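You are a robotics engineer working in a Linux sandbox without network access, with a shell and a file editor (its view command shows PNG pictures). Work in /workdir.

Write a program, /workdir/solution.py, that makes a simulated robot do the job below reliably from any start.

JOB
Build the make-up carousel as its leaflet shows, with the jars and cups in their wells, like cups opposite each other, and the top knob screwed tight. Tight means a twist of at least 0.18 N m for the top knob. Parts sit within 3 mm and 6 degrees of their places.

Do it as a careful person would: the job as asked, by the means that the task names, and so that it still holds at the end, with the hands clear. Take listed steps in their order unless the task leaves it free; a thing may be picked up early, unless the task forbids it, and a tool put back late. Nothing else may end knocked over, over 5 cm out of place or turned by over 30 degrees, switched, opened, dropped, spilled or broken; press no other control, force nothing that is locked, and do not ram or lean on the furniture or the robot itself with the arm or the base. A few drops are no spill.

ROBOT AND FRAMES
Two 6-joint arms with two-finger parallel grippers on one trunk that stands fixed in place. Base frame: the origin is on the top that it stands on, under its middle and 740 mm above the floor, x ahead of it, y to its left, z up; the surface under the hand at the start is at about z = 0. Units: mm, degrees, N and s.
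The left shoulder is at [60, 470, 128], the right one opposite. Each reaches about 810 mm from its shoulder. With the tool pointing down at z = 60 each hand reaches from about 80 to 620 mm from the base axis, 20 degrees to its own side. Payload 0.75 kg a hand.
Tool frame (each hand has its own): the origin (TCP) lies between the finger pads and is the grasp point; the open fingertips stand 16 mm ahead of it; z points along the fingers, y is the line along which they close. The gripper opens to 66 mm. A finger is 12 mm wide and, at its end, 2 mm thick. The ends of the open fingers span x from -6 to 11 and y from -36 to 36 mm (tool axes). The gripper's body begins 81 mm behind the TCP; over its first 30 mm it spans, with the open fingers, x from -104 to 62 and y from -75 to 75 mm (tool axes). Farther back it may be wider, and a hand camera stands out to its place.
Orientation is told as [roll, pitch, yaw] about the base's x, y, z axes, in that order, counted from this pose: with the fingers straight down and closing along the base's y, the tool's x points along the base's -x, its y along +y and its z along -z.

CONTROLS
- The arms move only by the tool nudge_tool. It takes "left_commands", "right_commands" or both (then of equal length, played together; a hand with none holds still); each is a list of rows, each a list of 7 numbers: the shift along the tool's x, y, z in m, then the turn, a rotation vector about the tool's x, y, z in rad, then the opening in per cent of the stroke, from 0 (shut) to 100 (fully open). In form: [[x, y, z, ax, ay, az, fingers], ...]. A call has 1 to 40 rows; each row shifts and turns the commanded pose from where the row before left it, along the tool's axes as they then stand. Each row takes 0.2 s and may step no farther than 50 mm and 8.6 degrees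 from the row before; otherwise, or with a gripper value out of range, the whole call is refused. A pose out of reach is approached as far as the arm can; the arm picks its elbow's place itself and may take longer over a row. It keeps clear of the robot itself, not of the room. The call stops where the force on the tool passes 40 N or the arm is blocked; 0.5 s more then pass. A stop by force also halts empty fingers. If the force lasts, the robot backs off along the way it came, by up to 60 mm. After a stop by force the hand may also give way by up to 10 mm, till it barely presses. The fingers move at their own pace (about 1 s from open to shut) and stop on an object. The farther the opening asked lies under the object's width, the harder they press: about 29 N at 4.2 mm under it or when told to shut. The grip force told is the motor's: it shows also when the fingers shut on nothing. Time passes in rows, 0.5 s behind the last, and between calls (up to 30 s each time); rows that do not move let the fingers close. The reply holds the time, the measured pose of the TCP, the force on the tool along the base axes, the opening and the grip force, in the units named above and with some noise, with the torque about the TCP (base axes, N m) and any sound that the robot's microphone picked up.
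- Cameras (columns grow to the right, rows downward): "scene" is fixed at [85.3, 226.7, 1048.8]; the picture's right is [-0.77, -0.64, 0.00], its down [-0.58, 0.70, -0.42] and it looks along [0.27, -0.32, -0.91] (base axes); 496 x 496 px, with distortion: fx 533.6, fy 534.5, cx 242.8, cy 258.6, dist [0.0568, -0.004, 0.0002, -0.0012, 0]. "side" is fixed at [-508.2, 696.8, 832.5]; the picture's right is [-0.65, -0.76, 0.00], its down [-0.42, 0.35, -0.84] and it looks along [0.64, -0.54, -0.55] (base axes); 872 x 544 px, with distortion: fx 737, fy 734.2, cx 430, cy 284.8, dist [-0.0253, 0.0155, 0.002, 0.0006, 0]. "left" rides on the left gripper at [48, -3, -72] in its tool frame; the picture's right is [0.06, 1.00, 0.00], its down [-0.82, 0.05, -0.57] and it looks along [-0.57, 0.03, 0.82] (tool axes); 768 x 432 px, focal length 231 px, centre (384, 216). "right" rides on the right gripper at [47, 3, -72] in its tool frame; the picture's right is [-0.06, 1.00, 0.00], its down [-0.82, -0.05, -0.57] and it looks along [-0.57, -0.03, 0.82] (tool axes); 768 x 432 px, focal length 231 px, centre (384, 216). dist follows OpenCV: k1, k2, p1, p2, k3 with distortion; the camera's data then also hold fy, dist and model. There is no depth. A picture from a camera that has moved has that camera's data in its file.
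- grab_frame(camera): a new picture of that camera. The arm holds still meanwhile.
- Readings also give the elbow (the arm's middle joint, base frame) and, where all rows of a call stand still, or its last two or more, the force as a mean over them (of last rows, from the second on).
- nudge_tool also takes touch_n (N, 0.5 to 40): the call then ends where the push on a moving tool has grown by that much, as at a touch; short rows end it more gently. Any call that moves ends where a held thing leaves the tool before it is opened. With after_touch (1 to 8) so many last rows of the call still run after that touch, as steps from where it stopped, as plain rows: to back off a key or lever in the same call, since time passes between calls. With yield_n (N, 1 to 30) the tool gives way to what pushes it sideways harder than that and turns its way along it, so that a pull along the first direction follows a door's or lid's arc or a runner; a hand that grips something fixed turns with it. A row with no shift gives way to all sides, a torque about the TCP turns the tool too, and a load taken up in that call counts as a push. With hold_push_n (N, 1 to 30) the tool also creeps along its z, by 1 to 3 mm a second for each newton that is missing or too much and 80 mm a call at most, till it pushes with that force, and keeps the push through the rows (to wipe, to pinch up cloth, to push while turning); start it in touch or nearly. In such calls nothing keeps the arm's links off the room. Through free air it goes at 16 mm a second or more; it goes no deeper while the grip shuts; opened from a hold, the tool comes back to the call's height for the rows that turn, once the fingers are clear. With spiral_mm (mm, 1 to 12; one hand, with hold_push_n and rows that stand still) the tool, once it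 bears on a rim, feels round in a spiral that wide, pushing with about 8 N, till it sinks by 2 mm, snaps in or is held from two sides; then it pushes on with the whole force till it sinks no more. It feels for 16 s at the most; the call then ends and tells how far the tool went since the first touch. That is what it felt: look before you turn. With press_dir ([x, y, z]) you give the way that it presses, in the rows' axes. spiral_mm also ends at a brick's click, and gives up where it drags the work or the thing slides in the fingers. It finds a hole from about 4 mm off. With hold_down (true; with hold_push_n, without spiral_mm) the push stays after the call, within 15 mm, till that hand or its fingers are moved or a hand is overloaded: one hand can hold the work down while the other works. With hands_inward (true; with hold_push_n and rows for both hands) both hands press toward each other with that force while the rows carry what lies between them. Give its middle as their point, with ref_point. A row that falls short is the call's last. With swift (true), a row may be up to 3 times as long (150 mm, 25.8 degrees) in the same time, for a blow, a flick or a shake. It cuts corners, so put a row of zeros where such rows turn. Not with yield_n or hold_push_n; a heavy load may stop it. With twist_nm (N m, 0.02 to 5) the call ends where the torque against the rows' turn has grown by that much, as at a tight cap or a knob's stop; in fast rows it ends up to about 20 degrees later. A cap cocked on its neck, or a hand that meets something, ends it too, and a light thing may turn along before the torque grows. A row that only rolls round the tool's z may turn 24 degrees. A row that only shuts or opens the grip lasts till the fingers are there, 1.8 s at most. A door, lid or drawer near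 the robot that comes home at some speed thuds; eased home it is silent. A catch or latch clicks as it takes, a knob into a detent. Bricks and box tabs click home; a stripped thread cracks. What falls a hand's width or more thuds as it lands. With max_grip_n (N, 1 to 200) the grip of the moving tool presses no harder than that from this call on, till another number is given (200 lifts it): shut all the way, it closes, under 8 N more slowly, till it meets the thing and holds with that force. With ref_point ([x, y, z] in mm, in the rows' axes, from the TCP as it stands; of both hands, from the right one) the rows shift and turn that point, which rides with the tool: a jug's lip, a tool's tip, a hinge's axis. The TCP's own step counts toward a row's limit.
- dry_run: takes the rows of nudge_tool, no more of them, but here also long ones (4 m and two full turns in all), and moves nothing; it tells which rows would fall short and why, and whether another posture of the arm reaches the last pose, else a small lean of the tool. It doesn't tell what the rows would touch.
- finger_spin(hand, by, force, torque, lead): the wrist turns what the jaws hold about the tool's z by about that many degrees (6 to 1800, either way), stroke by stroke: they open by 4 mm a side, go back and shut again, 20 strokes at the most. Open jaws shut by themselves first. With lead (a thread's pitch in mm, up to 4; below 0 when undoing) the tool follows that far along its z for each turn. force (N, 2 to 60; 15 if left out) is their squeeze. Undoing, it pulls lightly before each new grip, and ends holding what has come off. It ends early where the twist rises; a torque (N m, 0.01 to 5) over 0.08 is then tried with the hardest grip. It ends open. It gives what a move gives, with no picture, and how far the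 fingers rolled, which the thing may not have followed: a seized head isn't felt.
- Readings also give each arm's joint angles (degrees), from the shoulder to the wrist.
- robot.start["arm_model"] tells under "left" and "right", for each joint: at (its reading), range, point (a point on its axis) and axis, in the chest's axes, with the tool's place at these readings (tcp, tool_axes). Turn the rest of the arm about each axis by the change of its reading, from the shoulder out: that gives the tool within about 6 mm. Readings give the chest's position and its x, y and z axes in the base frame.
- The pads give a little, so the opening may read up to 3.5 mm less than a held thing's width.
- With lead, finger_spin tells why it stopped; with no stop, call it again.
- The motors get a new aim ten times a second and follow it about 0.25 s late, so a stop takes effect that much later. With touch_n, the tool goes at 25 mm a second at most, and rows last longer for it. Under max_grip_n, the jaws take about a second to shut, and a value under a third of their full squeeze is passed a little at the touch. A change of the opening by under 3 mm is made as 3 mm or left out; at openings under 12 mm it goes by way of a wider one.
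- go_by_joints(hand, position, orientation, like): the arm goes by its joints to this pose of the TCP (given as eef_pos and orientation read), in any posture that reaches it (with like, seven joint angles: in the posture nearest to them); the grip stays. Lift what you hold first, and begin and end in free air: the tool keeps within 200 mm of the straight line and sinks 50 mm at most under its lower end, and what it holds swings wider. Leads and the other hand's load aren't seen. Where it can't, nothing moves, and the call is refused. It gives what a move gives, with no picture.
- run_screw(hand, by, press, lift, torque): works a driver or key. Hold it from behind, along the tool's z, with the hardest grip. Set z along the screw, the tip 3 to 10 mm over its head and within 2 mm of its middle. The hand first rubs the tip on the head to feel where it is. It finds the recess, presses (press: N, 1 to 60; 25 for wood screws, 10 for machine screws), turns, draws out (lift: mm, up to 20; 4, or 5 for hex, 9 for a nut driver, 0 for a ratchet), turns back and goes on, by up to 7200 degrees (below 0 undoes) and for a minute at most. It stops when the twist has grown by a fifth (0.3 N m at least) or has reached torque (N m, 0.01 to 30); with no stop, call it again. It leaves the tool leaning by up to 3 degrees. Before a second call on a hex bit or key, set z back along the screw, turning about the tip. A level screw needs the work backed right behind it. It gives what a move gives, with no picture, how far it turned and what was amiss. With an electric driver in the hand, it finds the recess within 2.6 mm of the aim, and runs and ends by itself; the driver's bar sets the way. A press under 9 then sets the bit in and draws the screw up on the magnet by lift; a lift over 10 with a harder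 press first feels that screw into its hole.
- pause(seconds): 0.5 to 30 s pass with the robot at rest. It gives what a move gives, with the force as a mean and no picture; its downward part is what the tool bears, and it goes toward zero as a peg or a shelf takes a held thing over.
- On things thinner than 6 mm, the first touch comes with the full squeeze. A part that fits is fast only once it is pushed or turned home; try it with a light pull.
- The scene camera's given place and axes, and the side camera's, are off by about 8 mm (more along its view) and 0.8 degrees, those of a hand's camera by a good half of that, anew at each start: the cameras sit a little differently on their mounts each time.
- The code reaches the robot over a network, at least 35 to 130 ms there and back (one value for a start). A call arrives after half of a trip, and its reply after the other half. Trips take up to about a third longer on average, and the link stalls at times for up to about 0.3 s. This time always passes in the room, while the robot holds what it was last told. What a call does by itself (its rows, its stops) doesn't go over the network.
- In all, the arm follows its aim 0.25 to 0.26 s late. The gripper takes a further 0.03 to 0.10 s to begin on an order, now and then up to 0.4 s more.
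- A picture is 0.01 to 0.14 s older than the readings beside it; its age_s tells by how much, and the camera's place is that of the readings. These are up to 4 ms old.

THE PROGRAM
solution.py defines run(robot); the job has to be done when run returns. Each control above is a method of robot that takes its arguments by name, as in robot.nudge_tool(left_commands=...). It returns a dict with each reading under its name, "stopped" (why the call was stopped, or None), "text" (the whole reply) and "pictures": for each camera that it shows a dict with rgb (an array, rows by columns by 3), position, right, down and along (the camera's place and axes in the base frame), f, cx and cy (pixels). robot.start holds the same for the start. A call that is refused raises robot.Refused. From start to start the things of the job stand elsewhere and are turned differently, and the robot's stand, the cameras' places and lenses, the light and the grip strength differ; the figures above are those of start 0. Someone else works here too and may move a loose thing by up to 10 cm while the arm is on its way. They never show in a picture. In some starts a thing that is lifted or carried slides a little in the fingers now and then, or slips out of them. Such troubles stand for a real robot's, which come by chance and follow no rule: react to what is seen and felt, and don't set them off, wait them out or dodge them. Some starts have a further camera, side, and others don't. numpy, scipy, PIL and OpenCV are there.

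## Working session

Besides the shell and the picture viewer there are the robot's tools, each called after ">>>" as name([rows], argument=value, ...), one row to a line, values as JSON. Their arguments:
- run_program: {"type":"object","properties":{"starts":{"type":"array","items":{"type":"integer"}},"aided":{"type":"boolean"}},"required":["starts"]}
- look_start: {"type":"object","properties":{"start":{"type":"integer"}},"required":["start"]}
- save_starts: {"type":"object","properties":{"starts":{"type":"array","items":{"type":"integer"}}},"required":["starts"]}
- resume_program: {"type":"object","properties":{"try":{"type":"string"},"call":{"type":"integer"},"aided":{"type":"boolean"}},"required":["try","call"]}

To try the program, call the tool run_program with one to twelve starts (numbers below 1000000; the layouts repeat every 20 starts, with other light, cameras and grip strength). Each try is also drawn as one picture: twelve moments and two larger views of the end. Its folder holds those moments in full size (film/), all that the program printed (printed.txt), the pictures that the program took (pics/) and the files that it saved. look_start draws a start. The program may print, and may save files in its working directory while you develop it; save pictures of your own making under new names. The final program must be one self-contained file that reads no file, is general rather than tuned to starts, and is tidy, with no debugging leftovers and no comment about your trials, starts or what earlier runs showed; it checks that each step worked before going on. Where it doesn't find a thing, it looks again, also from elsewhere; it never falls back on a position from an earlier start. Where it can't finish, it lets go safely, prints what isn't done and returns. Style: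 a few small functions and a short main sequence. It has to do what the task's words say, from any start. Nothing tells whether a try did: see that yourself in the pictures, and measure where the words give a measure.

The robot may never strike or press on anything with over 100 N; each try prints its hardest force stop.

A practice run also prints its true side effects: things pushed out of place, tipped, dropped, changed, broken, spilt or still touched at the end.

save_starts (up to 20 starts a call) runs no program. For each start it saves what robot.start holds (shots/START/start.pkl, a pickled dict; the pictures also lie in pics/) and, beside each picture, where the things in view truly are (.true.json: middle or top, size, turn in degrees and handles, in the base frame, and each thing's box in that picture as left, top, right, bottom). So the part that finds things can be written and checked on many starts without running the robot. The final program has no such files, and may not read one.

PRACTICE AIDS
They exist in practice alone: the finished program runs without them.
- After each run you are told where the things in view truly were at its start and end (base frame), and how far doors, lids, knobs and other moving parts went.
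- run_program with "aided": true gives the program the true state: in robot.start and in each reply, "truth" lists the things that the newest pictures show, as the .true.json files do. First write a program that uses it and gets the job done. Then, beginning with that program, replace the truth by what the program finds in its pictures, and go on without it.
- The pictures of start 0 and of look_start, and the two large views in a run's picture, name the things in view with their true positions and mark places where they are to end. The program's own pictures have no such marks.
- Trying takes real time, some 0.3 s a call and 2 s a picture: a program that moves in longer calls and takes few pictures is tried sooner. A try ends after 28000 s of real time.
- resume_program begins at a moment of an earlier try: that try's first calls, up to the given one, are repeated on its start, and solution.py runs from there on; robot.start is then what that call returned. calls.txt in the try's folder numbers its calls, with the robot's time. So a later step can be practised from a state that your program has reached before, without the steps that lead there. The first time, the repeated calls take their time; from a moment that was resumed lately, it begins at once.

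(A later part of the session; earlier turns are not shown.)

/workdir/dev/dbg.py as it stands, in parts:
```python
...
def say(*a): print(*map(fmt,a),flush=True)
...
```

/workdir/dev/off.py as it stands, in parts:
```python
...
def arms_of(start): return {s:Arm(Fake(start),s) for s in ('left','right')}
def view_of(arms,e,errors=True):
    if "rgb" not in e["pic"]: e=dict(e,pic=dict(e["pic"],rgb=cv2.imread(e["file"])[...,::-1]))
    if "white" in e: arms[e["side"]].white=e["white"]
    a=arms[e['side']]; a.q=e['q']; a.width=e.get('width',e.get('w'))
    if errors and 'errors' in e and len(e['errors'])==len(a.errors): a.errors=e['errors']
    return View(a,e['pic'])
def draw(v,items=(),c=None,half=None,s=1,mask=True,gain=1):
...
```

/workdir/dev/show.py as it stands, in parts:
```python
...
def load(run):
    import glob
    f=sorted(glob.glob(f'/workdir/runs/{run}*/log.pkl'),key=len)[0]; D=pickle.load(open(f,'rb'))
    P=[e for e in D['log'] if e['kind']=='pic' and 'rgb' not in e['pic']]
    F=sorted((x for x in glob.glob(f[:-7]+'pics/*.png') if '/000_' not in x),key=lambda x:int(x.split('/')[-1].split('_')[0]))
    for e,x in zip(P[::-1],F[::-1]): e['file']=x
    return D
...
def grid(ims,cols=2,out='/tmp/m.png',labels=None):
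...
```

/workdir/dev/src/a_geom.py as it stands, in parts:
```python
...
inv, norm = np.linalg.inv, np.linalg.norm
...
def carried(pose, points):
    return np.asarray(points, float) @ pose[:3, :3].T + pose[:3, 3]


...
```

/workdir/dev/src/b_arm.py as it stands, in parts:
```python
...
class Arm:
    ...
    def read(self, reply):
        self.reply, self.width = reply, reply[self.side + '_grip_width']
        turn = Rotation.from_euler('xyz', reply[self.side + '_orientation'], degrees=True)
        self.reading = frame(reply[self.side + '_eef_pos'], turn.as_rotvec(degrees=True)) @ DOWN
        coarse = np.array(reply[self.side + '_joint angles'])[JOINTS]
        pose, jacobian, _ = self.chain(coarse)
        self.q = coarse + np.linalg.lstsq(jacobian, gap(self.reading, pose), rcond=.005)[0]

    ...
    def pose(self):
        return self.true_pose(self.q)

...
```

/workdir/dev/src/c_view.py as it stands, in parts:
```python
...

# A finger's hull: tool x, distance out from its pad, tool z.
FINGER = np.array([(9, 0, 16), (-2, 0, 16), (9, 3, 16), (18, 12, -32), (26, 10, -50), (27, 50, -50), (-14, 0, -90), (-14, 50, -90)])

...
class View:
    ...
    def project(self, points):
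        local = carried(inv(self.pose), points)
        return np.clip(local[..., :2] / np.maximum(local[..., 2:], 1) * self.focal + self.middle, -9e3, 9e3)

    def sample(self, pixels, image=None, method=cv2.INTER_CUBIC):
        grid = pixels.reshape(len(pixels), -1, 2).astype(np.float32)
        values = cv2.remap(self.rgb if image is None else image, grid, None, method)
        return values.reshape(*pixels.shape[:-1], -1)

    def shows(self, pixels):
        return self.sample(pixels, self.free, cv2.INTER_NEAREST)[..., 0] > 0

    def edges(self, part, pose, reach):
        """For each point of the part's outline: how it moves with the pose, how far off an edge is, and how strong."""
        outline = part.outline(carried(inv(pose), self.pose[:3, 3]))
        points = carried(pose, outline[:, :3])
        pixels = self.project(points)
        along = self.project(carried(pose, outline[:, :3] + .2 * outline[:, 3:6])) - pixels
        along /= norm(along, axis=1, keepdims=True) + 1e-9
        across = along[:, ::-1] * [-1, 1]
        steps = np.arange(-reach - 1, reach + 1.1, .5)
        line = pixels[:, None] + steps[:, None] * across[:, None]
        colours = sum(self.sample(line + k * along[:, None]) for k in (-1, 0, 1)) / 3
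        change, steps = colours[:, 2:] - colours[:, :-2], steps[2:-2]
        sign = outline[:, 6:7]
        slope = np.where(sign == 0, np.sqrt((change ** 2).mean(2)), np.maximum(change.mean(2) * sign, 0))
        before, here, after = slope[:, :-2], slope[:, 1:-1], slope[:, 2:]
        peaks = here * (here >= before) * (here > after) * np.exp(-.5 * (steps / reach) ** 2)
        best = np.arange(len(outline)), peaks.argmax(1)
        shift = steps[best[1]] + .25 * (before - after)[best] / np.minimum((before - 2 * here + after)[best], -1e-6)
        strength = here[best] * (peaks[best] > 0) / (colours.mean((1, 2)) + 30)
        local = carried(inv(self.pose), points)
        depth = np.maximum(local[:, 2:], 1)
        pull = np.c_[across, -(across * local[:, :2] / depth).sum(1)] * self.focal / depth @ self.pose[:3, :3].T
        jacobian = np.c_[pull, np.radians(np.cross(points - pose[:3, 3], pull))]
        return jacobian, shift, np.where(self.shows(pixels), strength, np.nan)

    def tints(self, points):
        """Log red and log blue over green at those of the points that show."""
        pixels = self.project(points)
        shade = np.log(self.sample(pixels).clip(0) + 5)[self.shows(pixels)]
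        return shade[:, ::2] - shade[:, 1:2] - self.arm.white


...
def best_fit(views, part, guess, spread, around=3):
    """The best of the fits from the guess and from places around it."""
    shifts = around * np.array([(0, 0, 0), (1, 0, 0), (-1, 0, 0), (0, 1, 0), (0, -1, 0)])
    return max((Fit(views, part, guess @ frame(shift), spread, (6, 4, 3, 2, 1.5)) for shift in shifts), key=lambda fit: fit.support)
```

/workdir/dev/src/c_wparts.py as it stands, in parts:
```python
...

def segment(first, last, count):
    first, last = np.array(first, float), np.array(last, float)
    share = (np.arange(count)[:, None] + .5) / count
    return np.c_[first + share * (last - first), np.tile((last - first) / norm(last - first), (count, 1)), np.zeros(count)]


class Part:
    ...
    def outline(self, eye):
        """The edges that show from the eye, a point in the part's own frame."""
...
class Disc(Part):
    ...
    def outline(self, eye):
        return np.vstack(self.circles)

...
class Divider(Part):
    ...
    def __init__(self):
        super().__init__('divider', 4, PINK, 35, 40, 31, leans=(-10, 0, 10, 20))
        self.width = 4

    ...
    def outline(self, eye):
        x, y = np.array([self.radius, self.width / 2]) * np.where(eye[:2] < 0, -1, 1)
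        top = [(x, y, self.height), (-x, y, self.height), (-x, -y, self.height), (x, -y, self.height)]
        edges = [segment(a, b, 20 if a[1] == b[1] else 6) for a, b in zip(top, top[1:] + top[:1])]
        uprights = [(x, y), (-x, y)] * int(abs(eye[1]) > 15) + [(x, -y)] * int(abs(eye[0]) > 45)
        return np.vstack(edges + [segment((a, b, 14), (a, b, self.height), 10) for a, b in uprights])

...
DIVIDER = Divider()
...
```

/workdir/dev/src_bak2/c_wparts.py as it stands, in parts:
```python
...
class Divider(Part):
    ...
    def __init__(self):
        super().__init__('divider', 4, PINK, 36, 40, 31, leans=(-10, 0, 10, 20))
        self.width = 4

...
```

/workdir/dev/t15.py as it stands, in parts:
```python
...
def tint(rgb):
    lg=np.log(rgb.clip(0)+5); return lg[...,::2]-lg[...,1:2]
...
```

```bash
cd /workdir/runs; head -30 025_start9/printed.txt | cut -c1-400; awk '/STEP 12/,/stroke/' 025_start9/printed.txt | cut -c1-200
```

```text
STEP 0  call 2 t 1.60
calibrated 21 0.36
survey 24 pictures [250.5 -400.5] [529.5 436.5] lar(428,243,8) sma(403,-188,8) foo(455,6,8) div(372,-330,11) div(417,-330,11) div(462,-329,11) div(507,-330,11) rin(134,224,0) tal(296,-111,8) tal(293,-358,8) low(291,-192,8) low(172,-296,0) jar(278,-44,8) jar(283,212,8) jar(283,277,8) jar(326,382,8) kno(285,75,8) sle(442,393,8) col(336,86,8)
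 pick foot left [455.5 6.2 8.0] tilt 0.00 lean 24.00 yaw -40.00 t 145.10
   sight #83 [-0.4 -0.3 0.0 0.0 0.0 -0.0] 0.95 0.54
   settle 2 [0.5 0.4 -0.8]
   sight #87 [0.3 -0.2 -0.3 0.1 0.0 0.0] 0.95 0.59
   move [1.2 -0.2 1.3] [-2.3 2.1 -1.8]
   grip 7.80 20.00
 set down [162.0 -132.0 0.0]
   held 7.8 #94 [-0.1 0.5 0.4 0.7 0.1 -0.0] 0.84 0.60
   move [2.7 -3.7 -4.9] [1.0 -8.6 -4.9]
   move [2.3 -0.3 1.6] [1.2 0.6 -4.2]
   sight #99 [-0.6 1.0 0.2 0.0 -0.0 -0.0] 0.72 0.45
 pick foot right [163.5 -130.0 0.2] tilt 0.00 lean 0.00 yaw 69.20 t 212.30
   sight #106 [0.1 1.3 -0.2 -0.0 0.1 0.0] 0.88 0.97
   settle 1 [0.2 0.1 -0.5]
   sight #109 [-0.1 0.0 0.1 -0.0 0.1 0.0] 0.90 0.84
   move [-0.3 -1.1 1.0] [0.1 -0.8 -0.3]
   grip 7.80 20.00
 set down [162.0 -24.0 0.0]
   held 7.8 #116 [0.3 -0.2 -0.7 -0.6 2.1 -0.0] 0.88 0.68
   move [1.5 1.2 0.3] [1.0 3.1 -4.5]
   move [4.5 -0.1 1.6] [0.7 -0.4 -1.5]
   sight #121 [-3.5 -1.9 -0.1 -0.0 0.1 0.0] 0.88 0.97
STEP 1 bearing ring call 121 t 252.30
 plan bearing ring -1.09 0 cpu 1.09
 pick bearing ring left [134.0 224.1 0.0] tilt 0.00 lean 0.00 yaw -79.96 t 252.30
   sight #128 [0.0 -0.9 -0.7 -0.0 -0.1 0.0] 0.86 1.00
   settle 1 [-0.1 -0.9 0.3]
STEP 12 small tier call 562 t 1133.10
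 plan small tier -1.92 0 cpu 0.23
   base #569 [-0.4 1.6 0.2 -0.1 -0.0 -0.3] 0.95 0.38
 pick small tier right [403.7 -189.0 8.0] tilt 0.00 lean 0.00 yaw 42.25 t 1146.50
   sight #573 [-0.1 -0.0 -0.3 -0.0 0.0 -0.0] 0.94 0.86
   settle 1 [-0.1 0.2 1.8]
   sight #576 [0.1 0.2 -0.1 -0.0 -0.0 0.0] 0.87 0.74
   move [0.2 0.9 0.7] [1.8 1.8 0.2]
   grip 21.00 20.10
 insert [163.5 -24.3 101.9] yaw 72.13
   held 21.0 #583 [-0.5 0.4 0.3 -0.1 0.3 -0.1] 0.81 0.57
   base #583 [0.0 0.0 0.0 0.0 0.0 0.0] 0.00 0.00
   settle 7 [-0.4 -0.6 1.7]
   move [-0.0 0.0 -1.0] [0.0 -0.3 -1.2]
   move [0.2 -0.0 3.1] [-0.5 -2.2 1.9]
   base #595 [0.6 1.1 3.7 0.1 -0.1 -2.3] 0.50 0.35
   seated #595 [-0.5 -1.8 -3.3 0.1 0.0 3.7] 0.91 0.91
STEP 13 tall cup call 595 t 1194.60
 plan tall cup -2.21 0 cpu 0.90
 pick tall cup right [296.4 -111.7 8.0] tilt 0.00 lean 0.00 yaw 60.00 t 1194.60
   sight #599 [-0.3 0.4 -0.5 -0.0 -0.0 -0.0] 0.91 1.00
   settle 5 [1.1 0.2 -0.8]
   sight #606 [-0.1 -0.0 -0.2 -0.0 0.0 -0.0] 0.87 1.00
   move [1.3 0.2 -0.9] [0.5 1.5 -0.4]
   grip 33.00 13.60
 insert [203.5 -40.8 109.5] yaw 158.34
   held 33.0 #613 [-0.8 1.7 -0.0 -0.3 0.1 -0.0] 0.86 0.62
   base #613 [0.2 -0.4 -3.4 -0.0 0.1 0.1] 0.73 0.46
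   settle 7 [0.8 0.1 1.0]
   move [0.4 1.2 2.0] [0.4 4.3 2.3]
   move [0.3 1.2 1.9] [0.0 2.2 2.4]
   base #625 [-0.0 0.4 0.5 -0.1 0.1 0.8] 0.73 0.72
   seated #625 [0.7 0.5 -0.2 0.1 -1.0 0.0] 0.87 1.00
STEP 14 tall cup call 625 t 1252.20
 plan tall cup -1.95 0 cpu 1.05
 pick tall cup right [293.8 -358.8 8.0] tilt 0.00 lean 0.00 yaw 20.00 t 1252.20
   sight #629 [0.2 0.1 -0.2 -0.1 -0.0 0.0] 0.91 1.00
   settle 2 [0.4 0.0 -0.6]
   sight #633 [0.0 0.0 -0.3 -0.0 0.0 -0.0] 0.92 1.00
   move [-1.2 -0.4 -0.1] [-0.2 0.5 -0.9]
   grip 33.00 14.10
 insert [123.5 -9.7 106.6] yaw -20.66
   held 33.0 #640 [-0.1 0.5 -0.1 -0.1 0.0 0.0] 0.97 0.62
   base #640 [-0.3 0.3 -0.5 -0.1 -0.2 -0.0] 0.90 0.25
   settle 7 [-0.0 -1.1 2.2]
   move [0.1 0.9 2.0] [-0.8 -1.7 1.0]
   move [0.3 1.3 1.6] [1.2 3.7 4.4]
   base #652 [0.5 -0.1 0.1 -0.1 0.0 -1.8] 0.78 0.49
   seated #652 [-0.8 0.2 -0.4 -0.0 0.4 -0.0] 0.94 1.00
STEP 15 low cup call 652 t 1305.40
 plan low cup -2.50 0 cpu 1.01
 pick low cup right [291.8 -192.7 8.0] tilt 0.00 lean 0.00 yaw 40.00 t 1305.40
   sight #656 [0.0 0.3 -0.4 -0.0 -0.1 0.0] 0.97 1.00
   settle 1 [0.3 0.5 -0.0]
   sight #659 [0.0 0.2 -0.3 0.1 0.0 -0.0] 0.97 1.00
   move [-0.6 -0.9 0.4] [-0.1 -0.5 -1.4]
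   grip 33.20 13.50
 insert [147.5 -64.5 106.2] yaw 67.44
   held 33.2 #666 [0.1 -0.3 0.2 -0.0 -0.1 -0.0] 0.89 0.67
   base #666 [-0.0 -0.3 0.1 0.1 0.1 0.0] 0.76 0.50
   settle 3 [0.3 -0.2 2.3]
   move [0.4 1.1 1.7] [0.9 1.0 2.4]
   move [0.4 1.0 1.8] [0.2 1.6 1.2]
   base #674 [0.0 0.5 -0.1 0.1 0.0 -0.1] 0.77 0.62
   seated #674 [0.5 -0.8 -0.1 -3.6 0.1 -0.0] 0.78 1.00
STEP 16 low cup call 674 t 1343.00
 plan low cup -2.26 0 cpu 0.93
 pick low cup right [172.3 -296.8 0.0] tilt 0.00 lean 0.00 yaw 60.00 t 1343.00
   sight #678 [-0.2 0.2 -0.2 -0.2 -0.0 -0.0] 0.91 1.00
   settle 2 [-0.1 0.2 -0.6]
   sight #682 [0.0 0.2 -0.3 -0.0 0.0 -0.0] 0.89 1.00
   move [0.5 -0.1 0.1] [-1.1 -0.9 0.0]
   grip 33.20 13.80
 insert [180.5 15.2 106.2] yaw 67.59
   held 33.2 #689 [-0.2 -0.7 0.2 -0.5 -0.1 0.0] 0.87 0.66
   base #689 [0.0 0.0 -0.7 0.1 -0.1 0.2] 0.59 0.25
   settle 4 [-0.4 0.0 3.0]
   move [-0.6 -0.2 3.2] [0.3 -1.4 -0.7]
   move [-0.4 0.3 3.0] [0.1 0.2 0.6]
   base #698 [-0.1 0.2 0.4 0.2 -0.0 0.2] 0.63 0.45
   seated #698 [-0.1 -0.2 0.3 -0.6 0.0 0.0] 0.78 1.00
STEP 17 collar call 698 t 1386.80
 plan collar -6.63 0 cpu 1.22
 pick collar left [336.1 86.5 8.0] tilt 0.00 lean 0.00 yaw 0.00 t 1386.80
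   sight #705 [-0.1 -0.3 -0.3 0.0 -0.1 -0.0] 0.91 1.00
   settle 1 [0.4 -0.3 1.0]
   sight #708 [0.3 0.1 -0.3 -0.0 -0.1 -0.0] 0.95 1.00
   move [-0.0 0.0 2.7] [-1.1 1.6 0.4]
   grip 22.50 19.70
 insert [163.9 -24.3 143.9] yaw -47.10
   held 22.5 #715 [0.7 -0.1 0.2 2.0 0.1 -0.0] 0.88 0.66
   base #715 [0.4 -1.7 0.1 -0.0 -0.1 0.4] 0.90 0.29
   settle 7 [-0.1 -0.1 3.4]
   move [0.2 0.1 1.4] [0.1 1.1 -2.4]
   move [-0.0 -0.6 2.3] [0.1 -3.4 1.2]
   base #727 [-0.3 -0.1 -0.3 0.1 0.5 0.1] 0.74 0.39
   seated #727 [0.4 -0.6 -2.6 1.4 -1.4 -0.0] 0.85 1.00
STEP 18 top knob call 727 t 1441.40
 plan top knob -1.28 0 cpu 0.41
 pick top knob left [285.9 75.1 8.0] tilt 0.00 lean 0.00 yaw -100.00 t 1441.40
   sight #731 [-2.1 0.1 -0.0 0.0 0.0 0.0] 0.27 1.00
!! 1447#731 pick top knob: the top knob is no longer there
Trouble: the top knob is no longer there.
   base #740 [0.0 0.0 0.0 0.0 0.0 0.0] 0.00 0.00
   base #742 [-0.3 0.1 0.4 -0.1 -0.1 -0.5] 0.92 0.25
survey 12 pictures [250.5 -400.5] [529.5 436.5] kno(282,-6,8)
 plan top knob None None cpu 0.04
!! 1498#767 rearrange top knob [282.5 -6.9 8.0] 0.00
 pick top knob right [282.5 -6.9 8.0] tilt 0.00 lean 15.00 yaw -0.00 t 1498.60
   sight #771 [-0.5 0.2 -0.5 0.0 -0.1 0.0] 0.95 1.00
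   settle 1 [-0.5 -0.6 0.7]
   sight #774 [-0.1 0.0 -0.4 -0.1 -0.0 -0.0] 0.96 1.00
   move [0.1 0.3 1.0] [0.4 1.7 -0.8]
   grip 29.20 20.60
 set down [414.0 -150.0 8.0]
   held 29.2 #781 [1.0 1.4 -0.5 1.9 -2.6 -0.0] 0.89 0.75
   move [-1.6 0.4 1.5] [-0.1 -0.1 -1.0]
   move [-1.4 0.4 -0.2] [0.6 -0.4 0.0]
   sight #786 [-1.1 -0.8 -0.7 -0.0 0.0 -0.0] 0.98 1.00
 plan top knob -1.20 0 cpu 0.40
 pick top knob right [411.5 -150.4 7.3] tilt 0.00 lean 0.00 yaw 40.00 t 1531.00
   sight #790 [0.1 -0.0 -0.5 -0.0 0.0 0.0] 0.94 1.00
   settle 3 [0.7 0.6 0.1]
   sight #795 [0.1 0.1 0.1 0.0 0.1 -0.0] 0.90 1.00
   move [-2.1 -1.1 -0.2] [-1.5 -1.4 -0.9]
   grip 29.00 20.50
 insert [163.8 -26.0 160.1] yaw 112.78
   held 29.0 #802 [-0.8 -0.2 0.0 -0.2 -0.2 -0.0] 0.95 0.66
   base #802 [-0.0 1.1 -0.2 0.0 0.0 -0.5] 0.83 0.26
   settle 3 [-0.2 -0.1 1.7]
   move [0.1 -0.2 3.1] [0.0 -1.2 3.2]
   move [0.0 -0.2 2.7] [0.3 0.5 0.4]
   move [0.4 0.0 2.7] [0.7 -2.2 1.2]
   base #811 [0.4 0.2 0.1 0.0 0.0 0.8] 0.95 0.36
   seated #811 [-0.3 -0.2 -0.6 0.5 0.1 0.0] 0.97 1.00
STEP 19  call 811 t 1583.20
   base #818 [0.2 -1.1 -0.3 0.1 0.1 0.1] 0.83 0.33
   sight #819 [-0.0 -0.3 -0.7 0.1 0.0 0.0] 0.95 1.00
   settle 1 [0.3 1.0 -2.1]
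   grip 28.50 19.20
 stroke 0.64 179.04
```

```bash
cd /workdir/dev; python - <<'E'
def sub(f,a,b):
    s=open(f).read(); assert s.count(a)==1,(f,a); open(f,'w').write(s.replace(a,b))
f='src/c_view.py'
sub(f,"""        change, steps = colours[:, 2:] - colours[:, :-2], steps[2:-2]
        sign = outline[:, 6:7]
        slope = np.where(sign == 0, np.sqrt((change ** 2).mean(2)), np.maximum(change.mean(2) * sign, 0))
""","""        kind = outline[:, 6:7]
        colours = np.where(kind[..., None] == HUE, 300 * colours / (colours.mean(2, keepdims=True) + 10) - 200, colours)
        change, steps = colours[:, 2:] - colours[:, :-2], steps[2:-2]
        slope = np.where(abs(kind) == 1, np.maximum(change.mean(2) * kind, 0), np.sqrt((change ** 2).mean(2)))
""")
sub(f,"""# A finger's hull""","""HUE = 2
# A finger's hull""")
f='src/c_wparts.py'
sub(f,"def segment(first, last, count):","def segment(first, last, count, kind=0):")
sub(f,"(count, 1)), np.zeros(count)]","(count, 1)), np.full(count, kind)]")
sub(f,"segment(a, b, 20 if a[1] == b[1] else 6)","(segment(a, b, 20) if a[1] == b[1] else segment(a, b, 6, HUE))")
sub(f,"PINK, 35, 40, 31,","PINK, 36, 40, 31,")
E
cat > t22.py <<'E'
from off import *
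import off
G=off.__dict__
seg=segment
for run in ('025_start1','025_start2','025_start9','023_start1'):
    D=load(run); A=arms_of(D['start']); n=0; last=None
    for e in D['log']:
        if e['kind']!='pic': continue
        for f in e['fits']:
            if f['part']!='divider' or e['call']>420: continue
            w=f['what'].split()[0]
            if w=='held' and last=='held': continue
            last=w
            v=view_of(A,e); g=f['guess'].copy()
            if w=='sight' and g[2,3]<20: g[2,3]=11
            if w=='seated': g[2,3]=28
            out=[]
            for hue in (0,2):
                G['segment']=lambda a,b,c,k=0: seg(a,b,c,k and hue)
                r=best_fit([v],DIVIDER,g,{'sight':[4,4,1.5,.5,.5,4],'held':[2,2,2,3,3,1],'seated':[2,2,3,5,5,4]}[w],2 if w=='held' else 3)
                out+=[(inv(g)@r.pose)[:3,3],r.support]
            say(run[-6:],e['call'],w,*out)
E
python t22.py
```

```text
start1 180 sight [0.0 -0.6 -1.9] 0.85 [0.1 -0.5 -0.8] 0.88
start1 183 sight [-2.3 -0.2 2.5] 0.85 [-2.3 -0.2 3.3] 0.87
start1 190 held [2.2 -0.1 -0.6] 0.88 [2.2 -0.1 -0.6] 0.88
start1 248 seated [-0.9 0.1 -4.1] 1.00 [-0.3 0.1 -1.6] 1.00
start1 252 sight [-0.2 -0.6 -1.7] 0.96 [-0.1 -0.6 -0.6] 0.96
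start1 255 sight [0.6 -0.1 -1.9] 0.69 [0.6 -0.1 -1.1] 0.71
start1 263 held [0.3 0.4 -0.4] 0.83 [0.4 0.4 -0.4] 0.88
start1 329 sight [1.3 -1.7 2.0] 0.92 [-2.9 4.4 0.1] 0.91
start1 367 sight [1.0 -0.5 0.4] 0.88 [1.0 -0.5 0.4] 0.88
start1 370 sight [-3.1 -0.1 3.0] 0.87 [-0.7 0.0 0.2] 0.87
start1 377 held [-1.2 0.2 0.7] 0.79 [-0.4 0.2 0.5] 0.79
start1 391 seated [-1.3 -0.1 -5.2] 0.94 [-0.7 -0.0 -3.4] 0.96
start1 407 sight [0.1 -1.0 -1.6] 0.77 [0.2 -1.0 -0.7] 0.75
start1 410 sight [0.6 -0.2 -1.8] 0.67 [0.6 -0.1 -1.2] 0.71
start1 418 held [1.7 -0.5 -0.4] 0.96 [1.5 -0.6 -0.3] 0.96
start2 188 sight [0.3 -1.1 -1.6] 0.67 [0.4 -1.1 -0.6] 0.73
start2 192 sight [-2.6 0.1 2.5] 0.73 [-2.7 0.2 3.5] 0.83
start2 199 held [-0.4 0.4 -0.1] 0.72 [-0.4 0.3 -0.1] 0.84
start2 267 sight [3.3 -0.3 -1.5] 0.88 [3.5 -0.3 -0.1] 0.94
start2 305 sight [0.3 -1.0 -1.8] 0.69 [0.3 -0.9 -0.5] 0.67
start2 308 sight [-2.7 -0.3 2.6] 0.60 [-2.7 -0.3 3.7] 0.67
start2 315 held [-1.6 0.2 -0.2] 0.75 [-0.7 0.2 0.0] 0.71
start2 360 sight [5.8 0.6 0.3] 0.79 [-1.0 0.5 0.3] 0.69
start2 398 sight [-0.3 -1.0 3.2] 0.73 [-0.2 -1.0 3.4] 0.62
start2 401 sight [1.6 -0.4 2.3] 0.87 [1.6 -0.4 2.4] 0.87
start2 408 held [0.7 -0.1 0.0] 0.79 [2.3 -0.2 0.0] 0.83
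start2 418 seated [-0.7 0.0 -2.5] 0.92 [-2.0 0.1 2.9] 0.94
start9 182 sight [-0.7 0.3 -1.4] 0.96 [-0.6 0.3 -0.6] 0.96
start9 185 sight [-0.8 -0.4 -1.6] 1.00 [-0.7 -0.4 -1.0] 1.00
start9 192 held [-0.2 0.1 0.1] 0.96 [-0.3 -0.0 0.1] 0.92
start9 203 seated [2.4 -0.1 -4.0] 1.00 [0.7 -0.1 -1.9] 1.00
start9 207 sight [1.3 -0.3 -0.0] 0.95 [1.6 -0.3 -2.4] 1.00
start9 210 sight [1.0 -0.0 -0.4] 0.92 [-1.9 0.1 -0.8] 0.95
start9 217 held [-0.0 -0.6 -0.4] 1.00 [1.3 -0.7 -0.8] 1.00
start9 227 seated [0.3 -0.1 -1.3] 0.98 [-1.8 -0.4 -2.3] 0.98
start9 249 sight [-0.8 -0.4 -1.8] 0.96 [-0.6 -0.3 -1.1] 1.00
start9 252 sight [-0.8 -0.0 -2.0] 0.98 [-0.7 -0.0 -1.5] 1.00
start9 259 held [-0.4 0.2 -0.2] 0.96 [-0.3 0.2 -0.2] 0.96
start9 272 seated [-0.6 0.1 -3.7] 1.00 [-0.4 0.1 -3.0] 1.00
start9 288 sight [-0.3 -0.7 -1.7] 0.98 [-0.3 -0.7 -1.3] 0.98
start9 291 sight [-0.3 -0.3 -2.1] 0.96 [-0.3 -0.3 -1.7] 0.98
start9 298 held [-1.7 0.1 -0.6] 1.00 [-0.7 0.1 -0.8] 1.00
start9 312 seated [1.8 -0.1 -4.9] 1.00 [-0.1 -0.1 -2.9] 1.00
start1 153 sight [-0.6 -0.0 -1.6] 0.96 [-0.4 -0.0 -0.6] 0.96
start1 156 sight [0.2 -0.2 -2.1] 0.75 [0.3 -0.2 -1.3] 0.75
start1 164 held [1.8 0.5 0.4] 0.71 [1.8 0.5 0.4] 0.71
start1 172 seated [-0.7 0.1 -4.1] 1.00 [-0.6 0.1 -3.6] 1.00
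start1 176 sight [0.2 -0.6 -1.2] 0.94 [0.4 -0.5 0.6] 0.94
start1 179 sight [0.0 0.4 1.8] 0.90 [-0.1 0.4 1.8] 0.92
start1 186 held [-1.6 0.2 -0.0] 0.92 [-1.7 0.2 -0.0] 0.92
start1 194 seated [-0.5 0.1 -3.7] 1.00 [-0.5 0.1 -3.5] 0.98
start1 198 sight [-0.4 -0.2 -1.7] 0.92 [-0.3 0.0 0.1] 0.92
start1 201 sight [-2.6 -0.3 -3.1] 0.87 [-2.4 -0.3 -2.5] 0.85
start1 208 held [-1.5 0.0 0.2] 0.85 [-1.5 0.1 0.2] 0.85
start1 216 seated [-1.3 -0.0 -6.0] 1.00 [-0.5 -0.0 -2.7] 0.98
start1 220 sight [-0.6 0.5 -0.1] 0.96 [-0.4 0.6 2.1] 0.90
start1 223 sight [0.2 -0.2 1.8] 0.90 [0.3 -0.2 2.9] 0.94
start1 230 held [0.2 -0.6 0.2] 0.96 [-0.8 -0.4 0.5] 0.88
start1 240 seated [-0.5 -2.4 -3.3] 1.00 [0.0 -2.4 -1.3] 1.00
start1 244 sight [1.8 -0.1 -1.0] 0.96 [1.7 -0.2 -0.7] 0.92
start1 249 sight [-0.3 -0.3 0.4] 0.94 [-0.4 -0.3 0.2] 0.96
start1 256 held [0.3 -0.3 0.0] 1.00 [0.3 -0.3 0.0] 1.00
start1 265 seated [-1.2 0.1 -5.5] 1.00 [-0.4 0.1 -2.2] 1.00
start1 269 sight [-0.4 -0.0 -0.3] 0.88 [-0.5 -0.1 -0.0] 0.88
start1 272 sight [0.2 -0.0 1.5] 0.85 [0.3 0.0 2.7] 0.81
start1 279 held [-0.1 0.1 0.2] 0.96 [-0.2 0.2 0.3] 0.96
start1 289 seated [-1.1 0.0 -5.8] 1.00 [1.9 0.0 -4.8] 1.00
start1 327 sight [0.4 -0.5 -1.4] 1.00 [0.4 -0.5 -1.0] 1.00
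start1 331 sight [-0.0 -0.0 -2.1] 0.96 [-0.1 -0.0 -1.7] 0.98
start1 338 held [-1.7 0.1 0.3] 0.83 [-1.7 0.1 0.3] 0.83
start1 402 sight [-2.8 -0.6 -2.3] 0.92 [-2.9 -0.5 -1.9] 0.90
```

```bash
cd /workdir/dev; cat > t23.py <<'E'
from off import *
ims=[];lab=[]
for run,calls in (('025_start1',(183,190,391)),('025_start2',(192,199)),('025_start9',(272,))):
    D=load(run); A=arms_of(D['start'])
    for e in D['log']:
        if e['kind']=='pic' and e['call'] in calls:
            f=[f for f in e['fits'] if f['part']=='divider'][0]; v=view_of(A,e); g=f['guess'].copy()
            if g[2,3]<20: g[2,3]=11
            ends=sorted((carried(g,(x,0,40)) for x in (36,-36)),key=lambda p:v.project(p)[1])
            for p in ends:
                o=np.vstack([segment((x,-2,40),(x,2,40),3) for x in (36,-36)])
                ims.append(draw(v,[(o,g)],p,(22,22),6,mask=False,gain=1.2)); lab.append(e['call'])
grid(ims,6,labels=lab)
E
python t23.py
```

```text
(no output)
```

View /tmp/m.png

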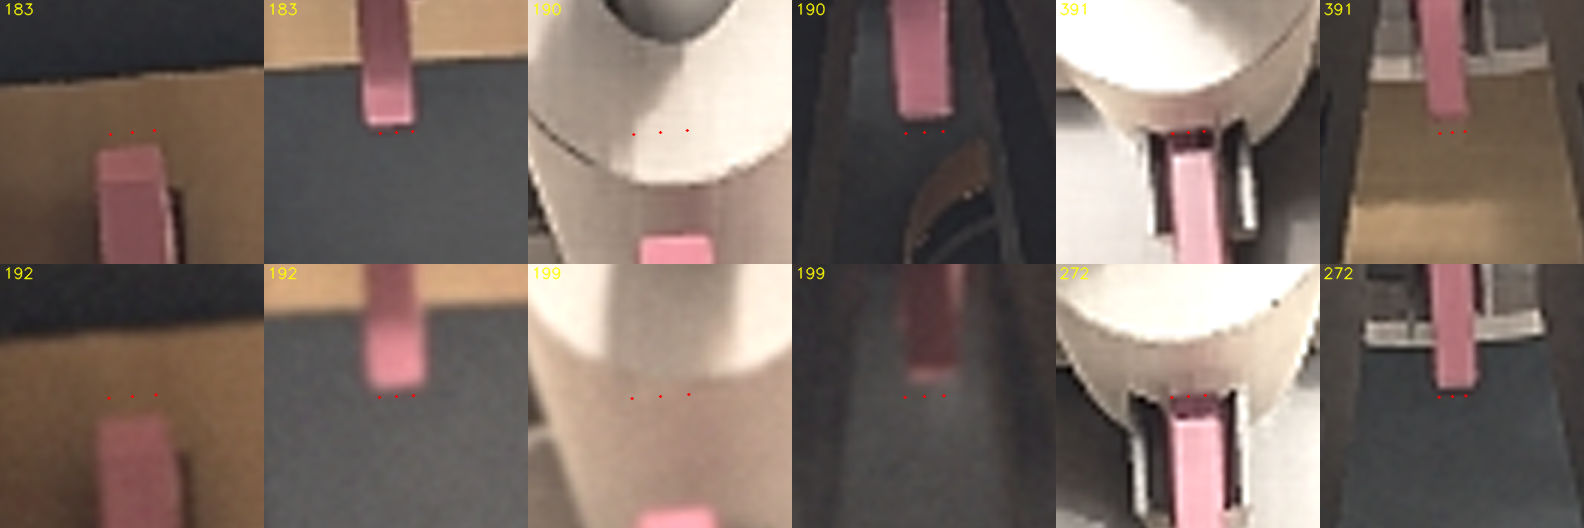

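```bash
cd /workdir/dev; python - <<'E'
def sub(f,a,b):
    s=open(f).read(); assert s.count(a)==1,(f,a); open(f,'w').write(s.replace(a,b))
f='src/c_view.py'
sub(f,"""        colours = np.where(kind[..., None] == HUE, 300 * colours / (colours.mean(2, keepdims=True) + 10) - 200, colours)
""","""        unlike = 200 * norm(self.tint(colours) - part.tint, axis=2, keepdims=True).clip(0, .35)
        colours = np.where(kind[..., None] == TINT, unlike, colours)
""")
sub(f,"HUE = 2\n","TINT = 2    # marks those points of an outline where the part's tint ends, whatever the brightness does\n")
sub(f,"""    def tints(self, points):
        \"\"\"Log red and log blue over green at those of the points that show.\"\"\"
        pixels = self.project(points)
        shade = np.log(self.sample(pixels).clip(0) + 5)[self.shows(pixels)]
        return shade[:, ::2] - shade[:, 1:2] - self.arm.white
""","""    def tint(self, colours):
        \"\"\"Log red and log blue over green.\"\"\"
        shade = np.log(colours.clip(0) + 5)
        return shade[..., ::2] - shade[..., 1:2] - self.arm.white

    def tints(self, points):
        pixels = self.project(points)
        return self.tint(self.sample(pixels)[self.shows(pixels)])
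""")
f='src/c_wparts.py'
sub(f,"6, HUE","6, TINT")
sub(f,"PINK, 36, 40, 31,","PINK, 35.4, 40, 31,")
E
sed -i 's/k and hue/k and hue/; s/for hue in (0,2)/for hue in (2,)/' t22.py; python t22.py | awk '{printf "%s | ", $0; if (NR%2==0) print ""}'
```

```text
start1 180 sight [-0.2 -0.5 1.1] 0.96 | start1 183 sight [-2.9 -0.1 3.5] 0.88 | 
start1 190 held [1.9 0.0 -0.5] 0.96 | start1 248 seated [-0.0 0.1 0.7] 1.00 | 
start1 252 sight [-0.3 -0.5 1.2] 1.00 | start1 255 sight [0.3 -0.0 0.5] 0.69 | 
start1 263 held [2.8 0.4 -0.5] 0.91 | start1 329 sight [-3.7 4.4 0.1] 0.91 | 
start1 367 sight [1.5 -0.5 1.1] 0.96 | start1 370 sight [-0.3 -0.0 1.4] 0.88 | 
start1 377 held [-2.0 0.3 0.8] 0.92 | start1 391 seated [-2.0 0.0 1.0] 0.98 | 
start1 407 sight [-0.1 -0.8 1.2] 0.71 | start1 410 sight [0.3 -0.0 0.5] 0.69 | 
start1 418 held [-0.6 -0.6 -0.6] 0.96 | start2 188 sight [0.1 -1.0 1.2] 0.77 | 
start2 192 sight [0.2 0.0 0.1] 0.75 | start2 199 held [-0.5 0.5 -0.2] 0.85 | 
start2 267 sight [3.2 -0.2 1.6] 0.96 | start2 305 sight [0.0 -0.9 1.3] 0.69 | 
start2 308 sight [-4.1 -0.5 0.9] 0.63 | start2 315 held [0.3 0.4 -0.3] 0.71 | 
start2 360 sight [6.0 0.6 1.1] 0.92 | start2 398 sight [-1.4 -1.1 0.3] 0.67 | 
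start2 401 sight [1.0 -0.4 2.1] 0.87 | start2 408 held [2.0 -0.1 0.1] 0.83 | 
start2 418 seated [2.0 0.1 -0.3] 0.94 | start9 182 sight [-0.9 0.4 1.1] 0.98 | 
start9 185 sight [-1.0 -0.4 0.4] 1.00 | start9 192 held [1.2 0.1 0.3] 1.00 | 
start9 203 seated [1.2 -0.1 -0.1] 1.00 | start9 207 sight [-1.9 -0.1 1.2] 1.00 | 
start9 210 sight [0.6 -0.0 -1.9] 0.94 | start9 217 held [0.1 -0.6 0.1] 1.00 | 
start9 227 seated [0.0 0.2 0.6] 0.98 | start9 249 sight [-0.9 -0.3 0.6] 1.00 | 
start9 252 sight [-0.9 0.0 -0.1] 1.00 | start9 259 held [-0.7 0.2 -0.1] 0.96 | 
start9 272 seated [2.0 0.1 -2.2] 1.00 | start9 288 sight [-0.1 -0.7 0.5] 1.00 | 
start9 291 sight [-0.1 -0.3 -0.1] 0.98 | start9 298 held [-0.3 0.1 -0.7] 1.00 | 
start9 312 seated [2.3 -0.1 -2.2] 1.00 | start1 153 sight [-0.7 0.1 1.2] 1.00 | 
start1 156 sight [-0.0 -0.1 0.2] 0.73 | start1 164 held [1.5 0.4 0.5] 0.71 | 
start1 172 seated [-0.1 0.1 -1.8] 1.00 | start1 176 sight [0.0 -0.5 1.8] 0.87 | 
start1 179 sight [-2.2 0.4 0.6] 0.88 | start1 186 held [-0.2 1.2 0.2] 0.92 | 
start1 194 seated [-2.0 0.2 0.4] 0.98 | start1 198 sight [-0.6 0.0 1.6] 0.90 | 
start1 201 sight [-2.0 -0.2 -1.9] 0.87 | start1 208 held [-1.9 -0.0 0.4] 0.96 | 
start1 216 seated [1.8 -0.0 -3.6] 1.00 | start1 220 sight [-1.2 0.6 0.6] 0.94 | 
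start1 223 sight [-0.9 -0.2 -0.2] 0.88 | start1 230 held [-0.2 -0.5 0.3] 0.96 | 
start1 240 seated [2.0 -0.1 -3.3] 1.00 | start1 244 sight [1.4 -0.2 0.7] 0.94 | 
start1 249 sight [-0.7 -0.3 1.3] 0.98 | start1 256 held [0.0 -0.3 0.1] 0.96 | 
start1 265 seated [2.0 0.1 -3.2] 1.00 | start1 269 sight [1.8 -0.1 -0.1] 0.87 | 
start1 272 sight [-1.3 -0.1 -2.2] 0.83 | start1 279 held [-0.5 0.2 0.5] 0.96 | 
start1 289 seated [2.1 0.0 -2.8] 0.98 | start1 327 sight [0.6 -0.6 0.7] 1.00 | 
start1 331 sight [0.1 -0.1 -0.0] 0.98 | start1 338 held [0.4 0.2 0.2] 0.85 | 
start1 402 sight [-2.7 -0.5 0.2] 0.90 | 
```

```bash
cd /workdir/dev; sed -i 's/segment(a, b, 6, TINT)/segment(a, b, 10, TINT)/' src/c_wparts.py; sed -i "s/'sight':\[4,4,1.5,.5,.5,4\]/'sight':[4,4,.1,.5,.5,4]/; s/,2 if w=='held' else 3)/,3)/" t22.py; python t22.py | grep -v seated | awk '{printf "%s | ", $0; if (NR%2==0) print ""}'
```

```text
start1 180 sight [-0.2 -0.5 0.0] 0.85 | start1 183 sight [0.2 -0.3 0.0] 0.77 | 
start1 190 held [3.4 0.0 -0.5] 0.96 | start1 252 sight [-0.4 -0.6 0.0] 0.83 | 
start1 255 sight [0.4 -0.0 0.0] 0.73 | start1 263 held [3.3 0.4 -0.4] 0.88 | 
start1 329 sight [-3.7 4.4 0.0] 0.92 | start1 367 sight [1.7 -0.5 0.0] 0.88 | 
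start1 370 sight [5.1 0.0 -0.0] 0.77 | start1 377 held [-2.4 0.2 0.9] 0.89 | 
start1 407 sight [-0.2 -0.8 0.0] 0.62 | start1 410 sight [0.4 -0.1 0.0] 0.75 | 
start1 418 held [0.3 -0.5 -0.4] 0.93 | start2 188 sight [0.7 -1.0 0.0] 0.70 | 
start2 192 sight [0.3 0.0 0.0] 0.78 | start2 199 held [3.4 0.5 -0.3] 0.92 | 
start2 267 sight [3.1 -0.3 0.0] 0.78 | start2 305 sight [0.1 -0.9 0.0] 0.57 | 
start2 308 sight [0.3 -0.4 0.0] 0.62 | start2 315 held [3.4 0.4 -0.4] 0.96 | 
start2 360 sight [6.0 0.6 0.0] 0.75 | start2 398 sight [-1.4 -1.2 0.0] 0.70 | 
start2 401 sight [0.4 -0.5 -0.0] 0.88 | start2 408 held [2.4 -0.1 0.2] 0.89 | 
start9 182 sight [-1.0 0.4 0.0] 0.83 | start9 185 sight [-1.0 -0.4 0.0] 1.00 | 
start9 192 held [-0.6 -0.0 0.2] 0.89 | start9 207 sight [-0.2 -0.2 -0.0] 0.99 | 
start9 210 sight [-2.7 0.2 0.0] 0.94 | start9 217 held [0.1 -0.6 0.2] 1.00 | 
start9 249 sight [-0.8 -0.3 0.0] 1.00 | start9 252 sight [-1.0 0.0 -0.0] 1.00 | 
start9 259 held [-0.7 0.2 -0.1] 0.97 | start9 288 sight [-0.1 -0.7 0.0] 0.98 | 
start9 291 sight [-0.1 -0.3 -0.0] 0.98 | start9 298 held [-0.3 0.1 -0.7] 1.00 | 
start1 153 sight [-0.8 0.1 0.0] 0.83 | start1 156 sight [0.0 -0.0 0.0] 0.73 | 
start1 164 held [-0.4 1.8 0.6] 0.69 | start1 176 sight [-0.3 -0.5 -0.1] 0.87 | 
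start1 179 sight [-1.0 0.4 -0.0] 0.85 | start1 186 held [-2.4 0.4 0.0] 0.90 | 
start1 198 sight [-0.8 -0.1 -0.0] 0.72 | start1 201 sight [-1.2 -0.2 -0.1] 0.77 | 
start1 208 held [-2.3 0.1 0.3] 0.93 | start1 220 sight [-1.2 0.6 -0.1] 0.95 | 
start1 223 sight [-0.9 -0.2 0.1] 0.87 | start1 230 held [-0.1 -0.5 0.3] 0.96 | 
start1 244 sight [1.4 -0.2 0.2] 0.87 | start1 249 sight [-2.3 -0.3 0.0] 0.90 | 
start1 256 held [0.0 -0.3 0.1] 0.97 | start1 269 sight [-0.9 -0.0 0.1] 0.82 | 
start1 272 sight [-0.8 -0.0 0.1] 0.85 | start1 279 held [-2.6 0.1 0.2] 0.97 | 
start1 327 sight [0.6 -0.5 0.0] 0.98 | start1 331 sight [0.1 -0.1 -0.0] 1.00 | 
start1 338 held [0.4 0.2 0.2] 0.83 | start1 402 sight [-2.7 -0.5 0.0] 0.92 | 
```

```bash
cd /workdir/dev; cat > t23.py <<'E'
from off import *
ims=[];lab=[]
for run,calls in (('025_start1',(370,329)),('025_start9',(210,)),('023_start1',(164,))):
    D=load(run); A=arms_of(D['start'])
    for e in D['log']:
        if e['kind']=='pic' and e['call'] in calls:
            f=[f for f in e['fits'] if f['part']=='divider'][0]; v=view_of(A,e); g=f['guess'].copy()
            if g[2,3]<20: g[2,3]=11
            r=best_fit([v],DIVIDER,g,[4,4,.1,.5,.5,4] if e['call']!=164 else [2,2,2,3,3,1])
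            o=DIVIDER.outline(carried(inv(g),v.pose[:3,3]))
            ims.append(draw(v,[(o,r.pose),(o,g)],carried(g,(0,0,40)),(40,110),4,mask=False,gain=1.2)); lab.append(e['call'])
grid(ims,6,labels=lab)
E
python t23.py
```

```text
(no output)
```

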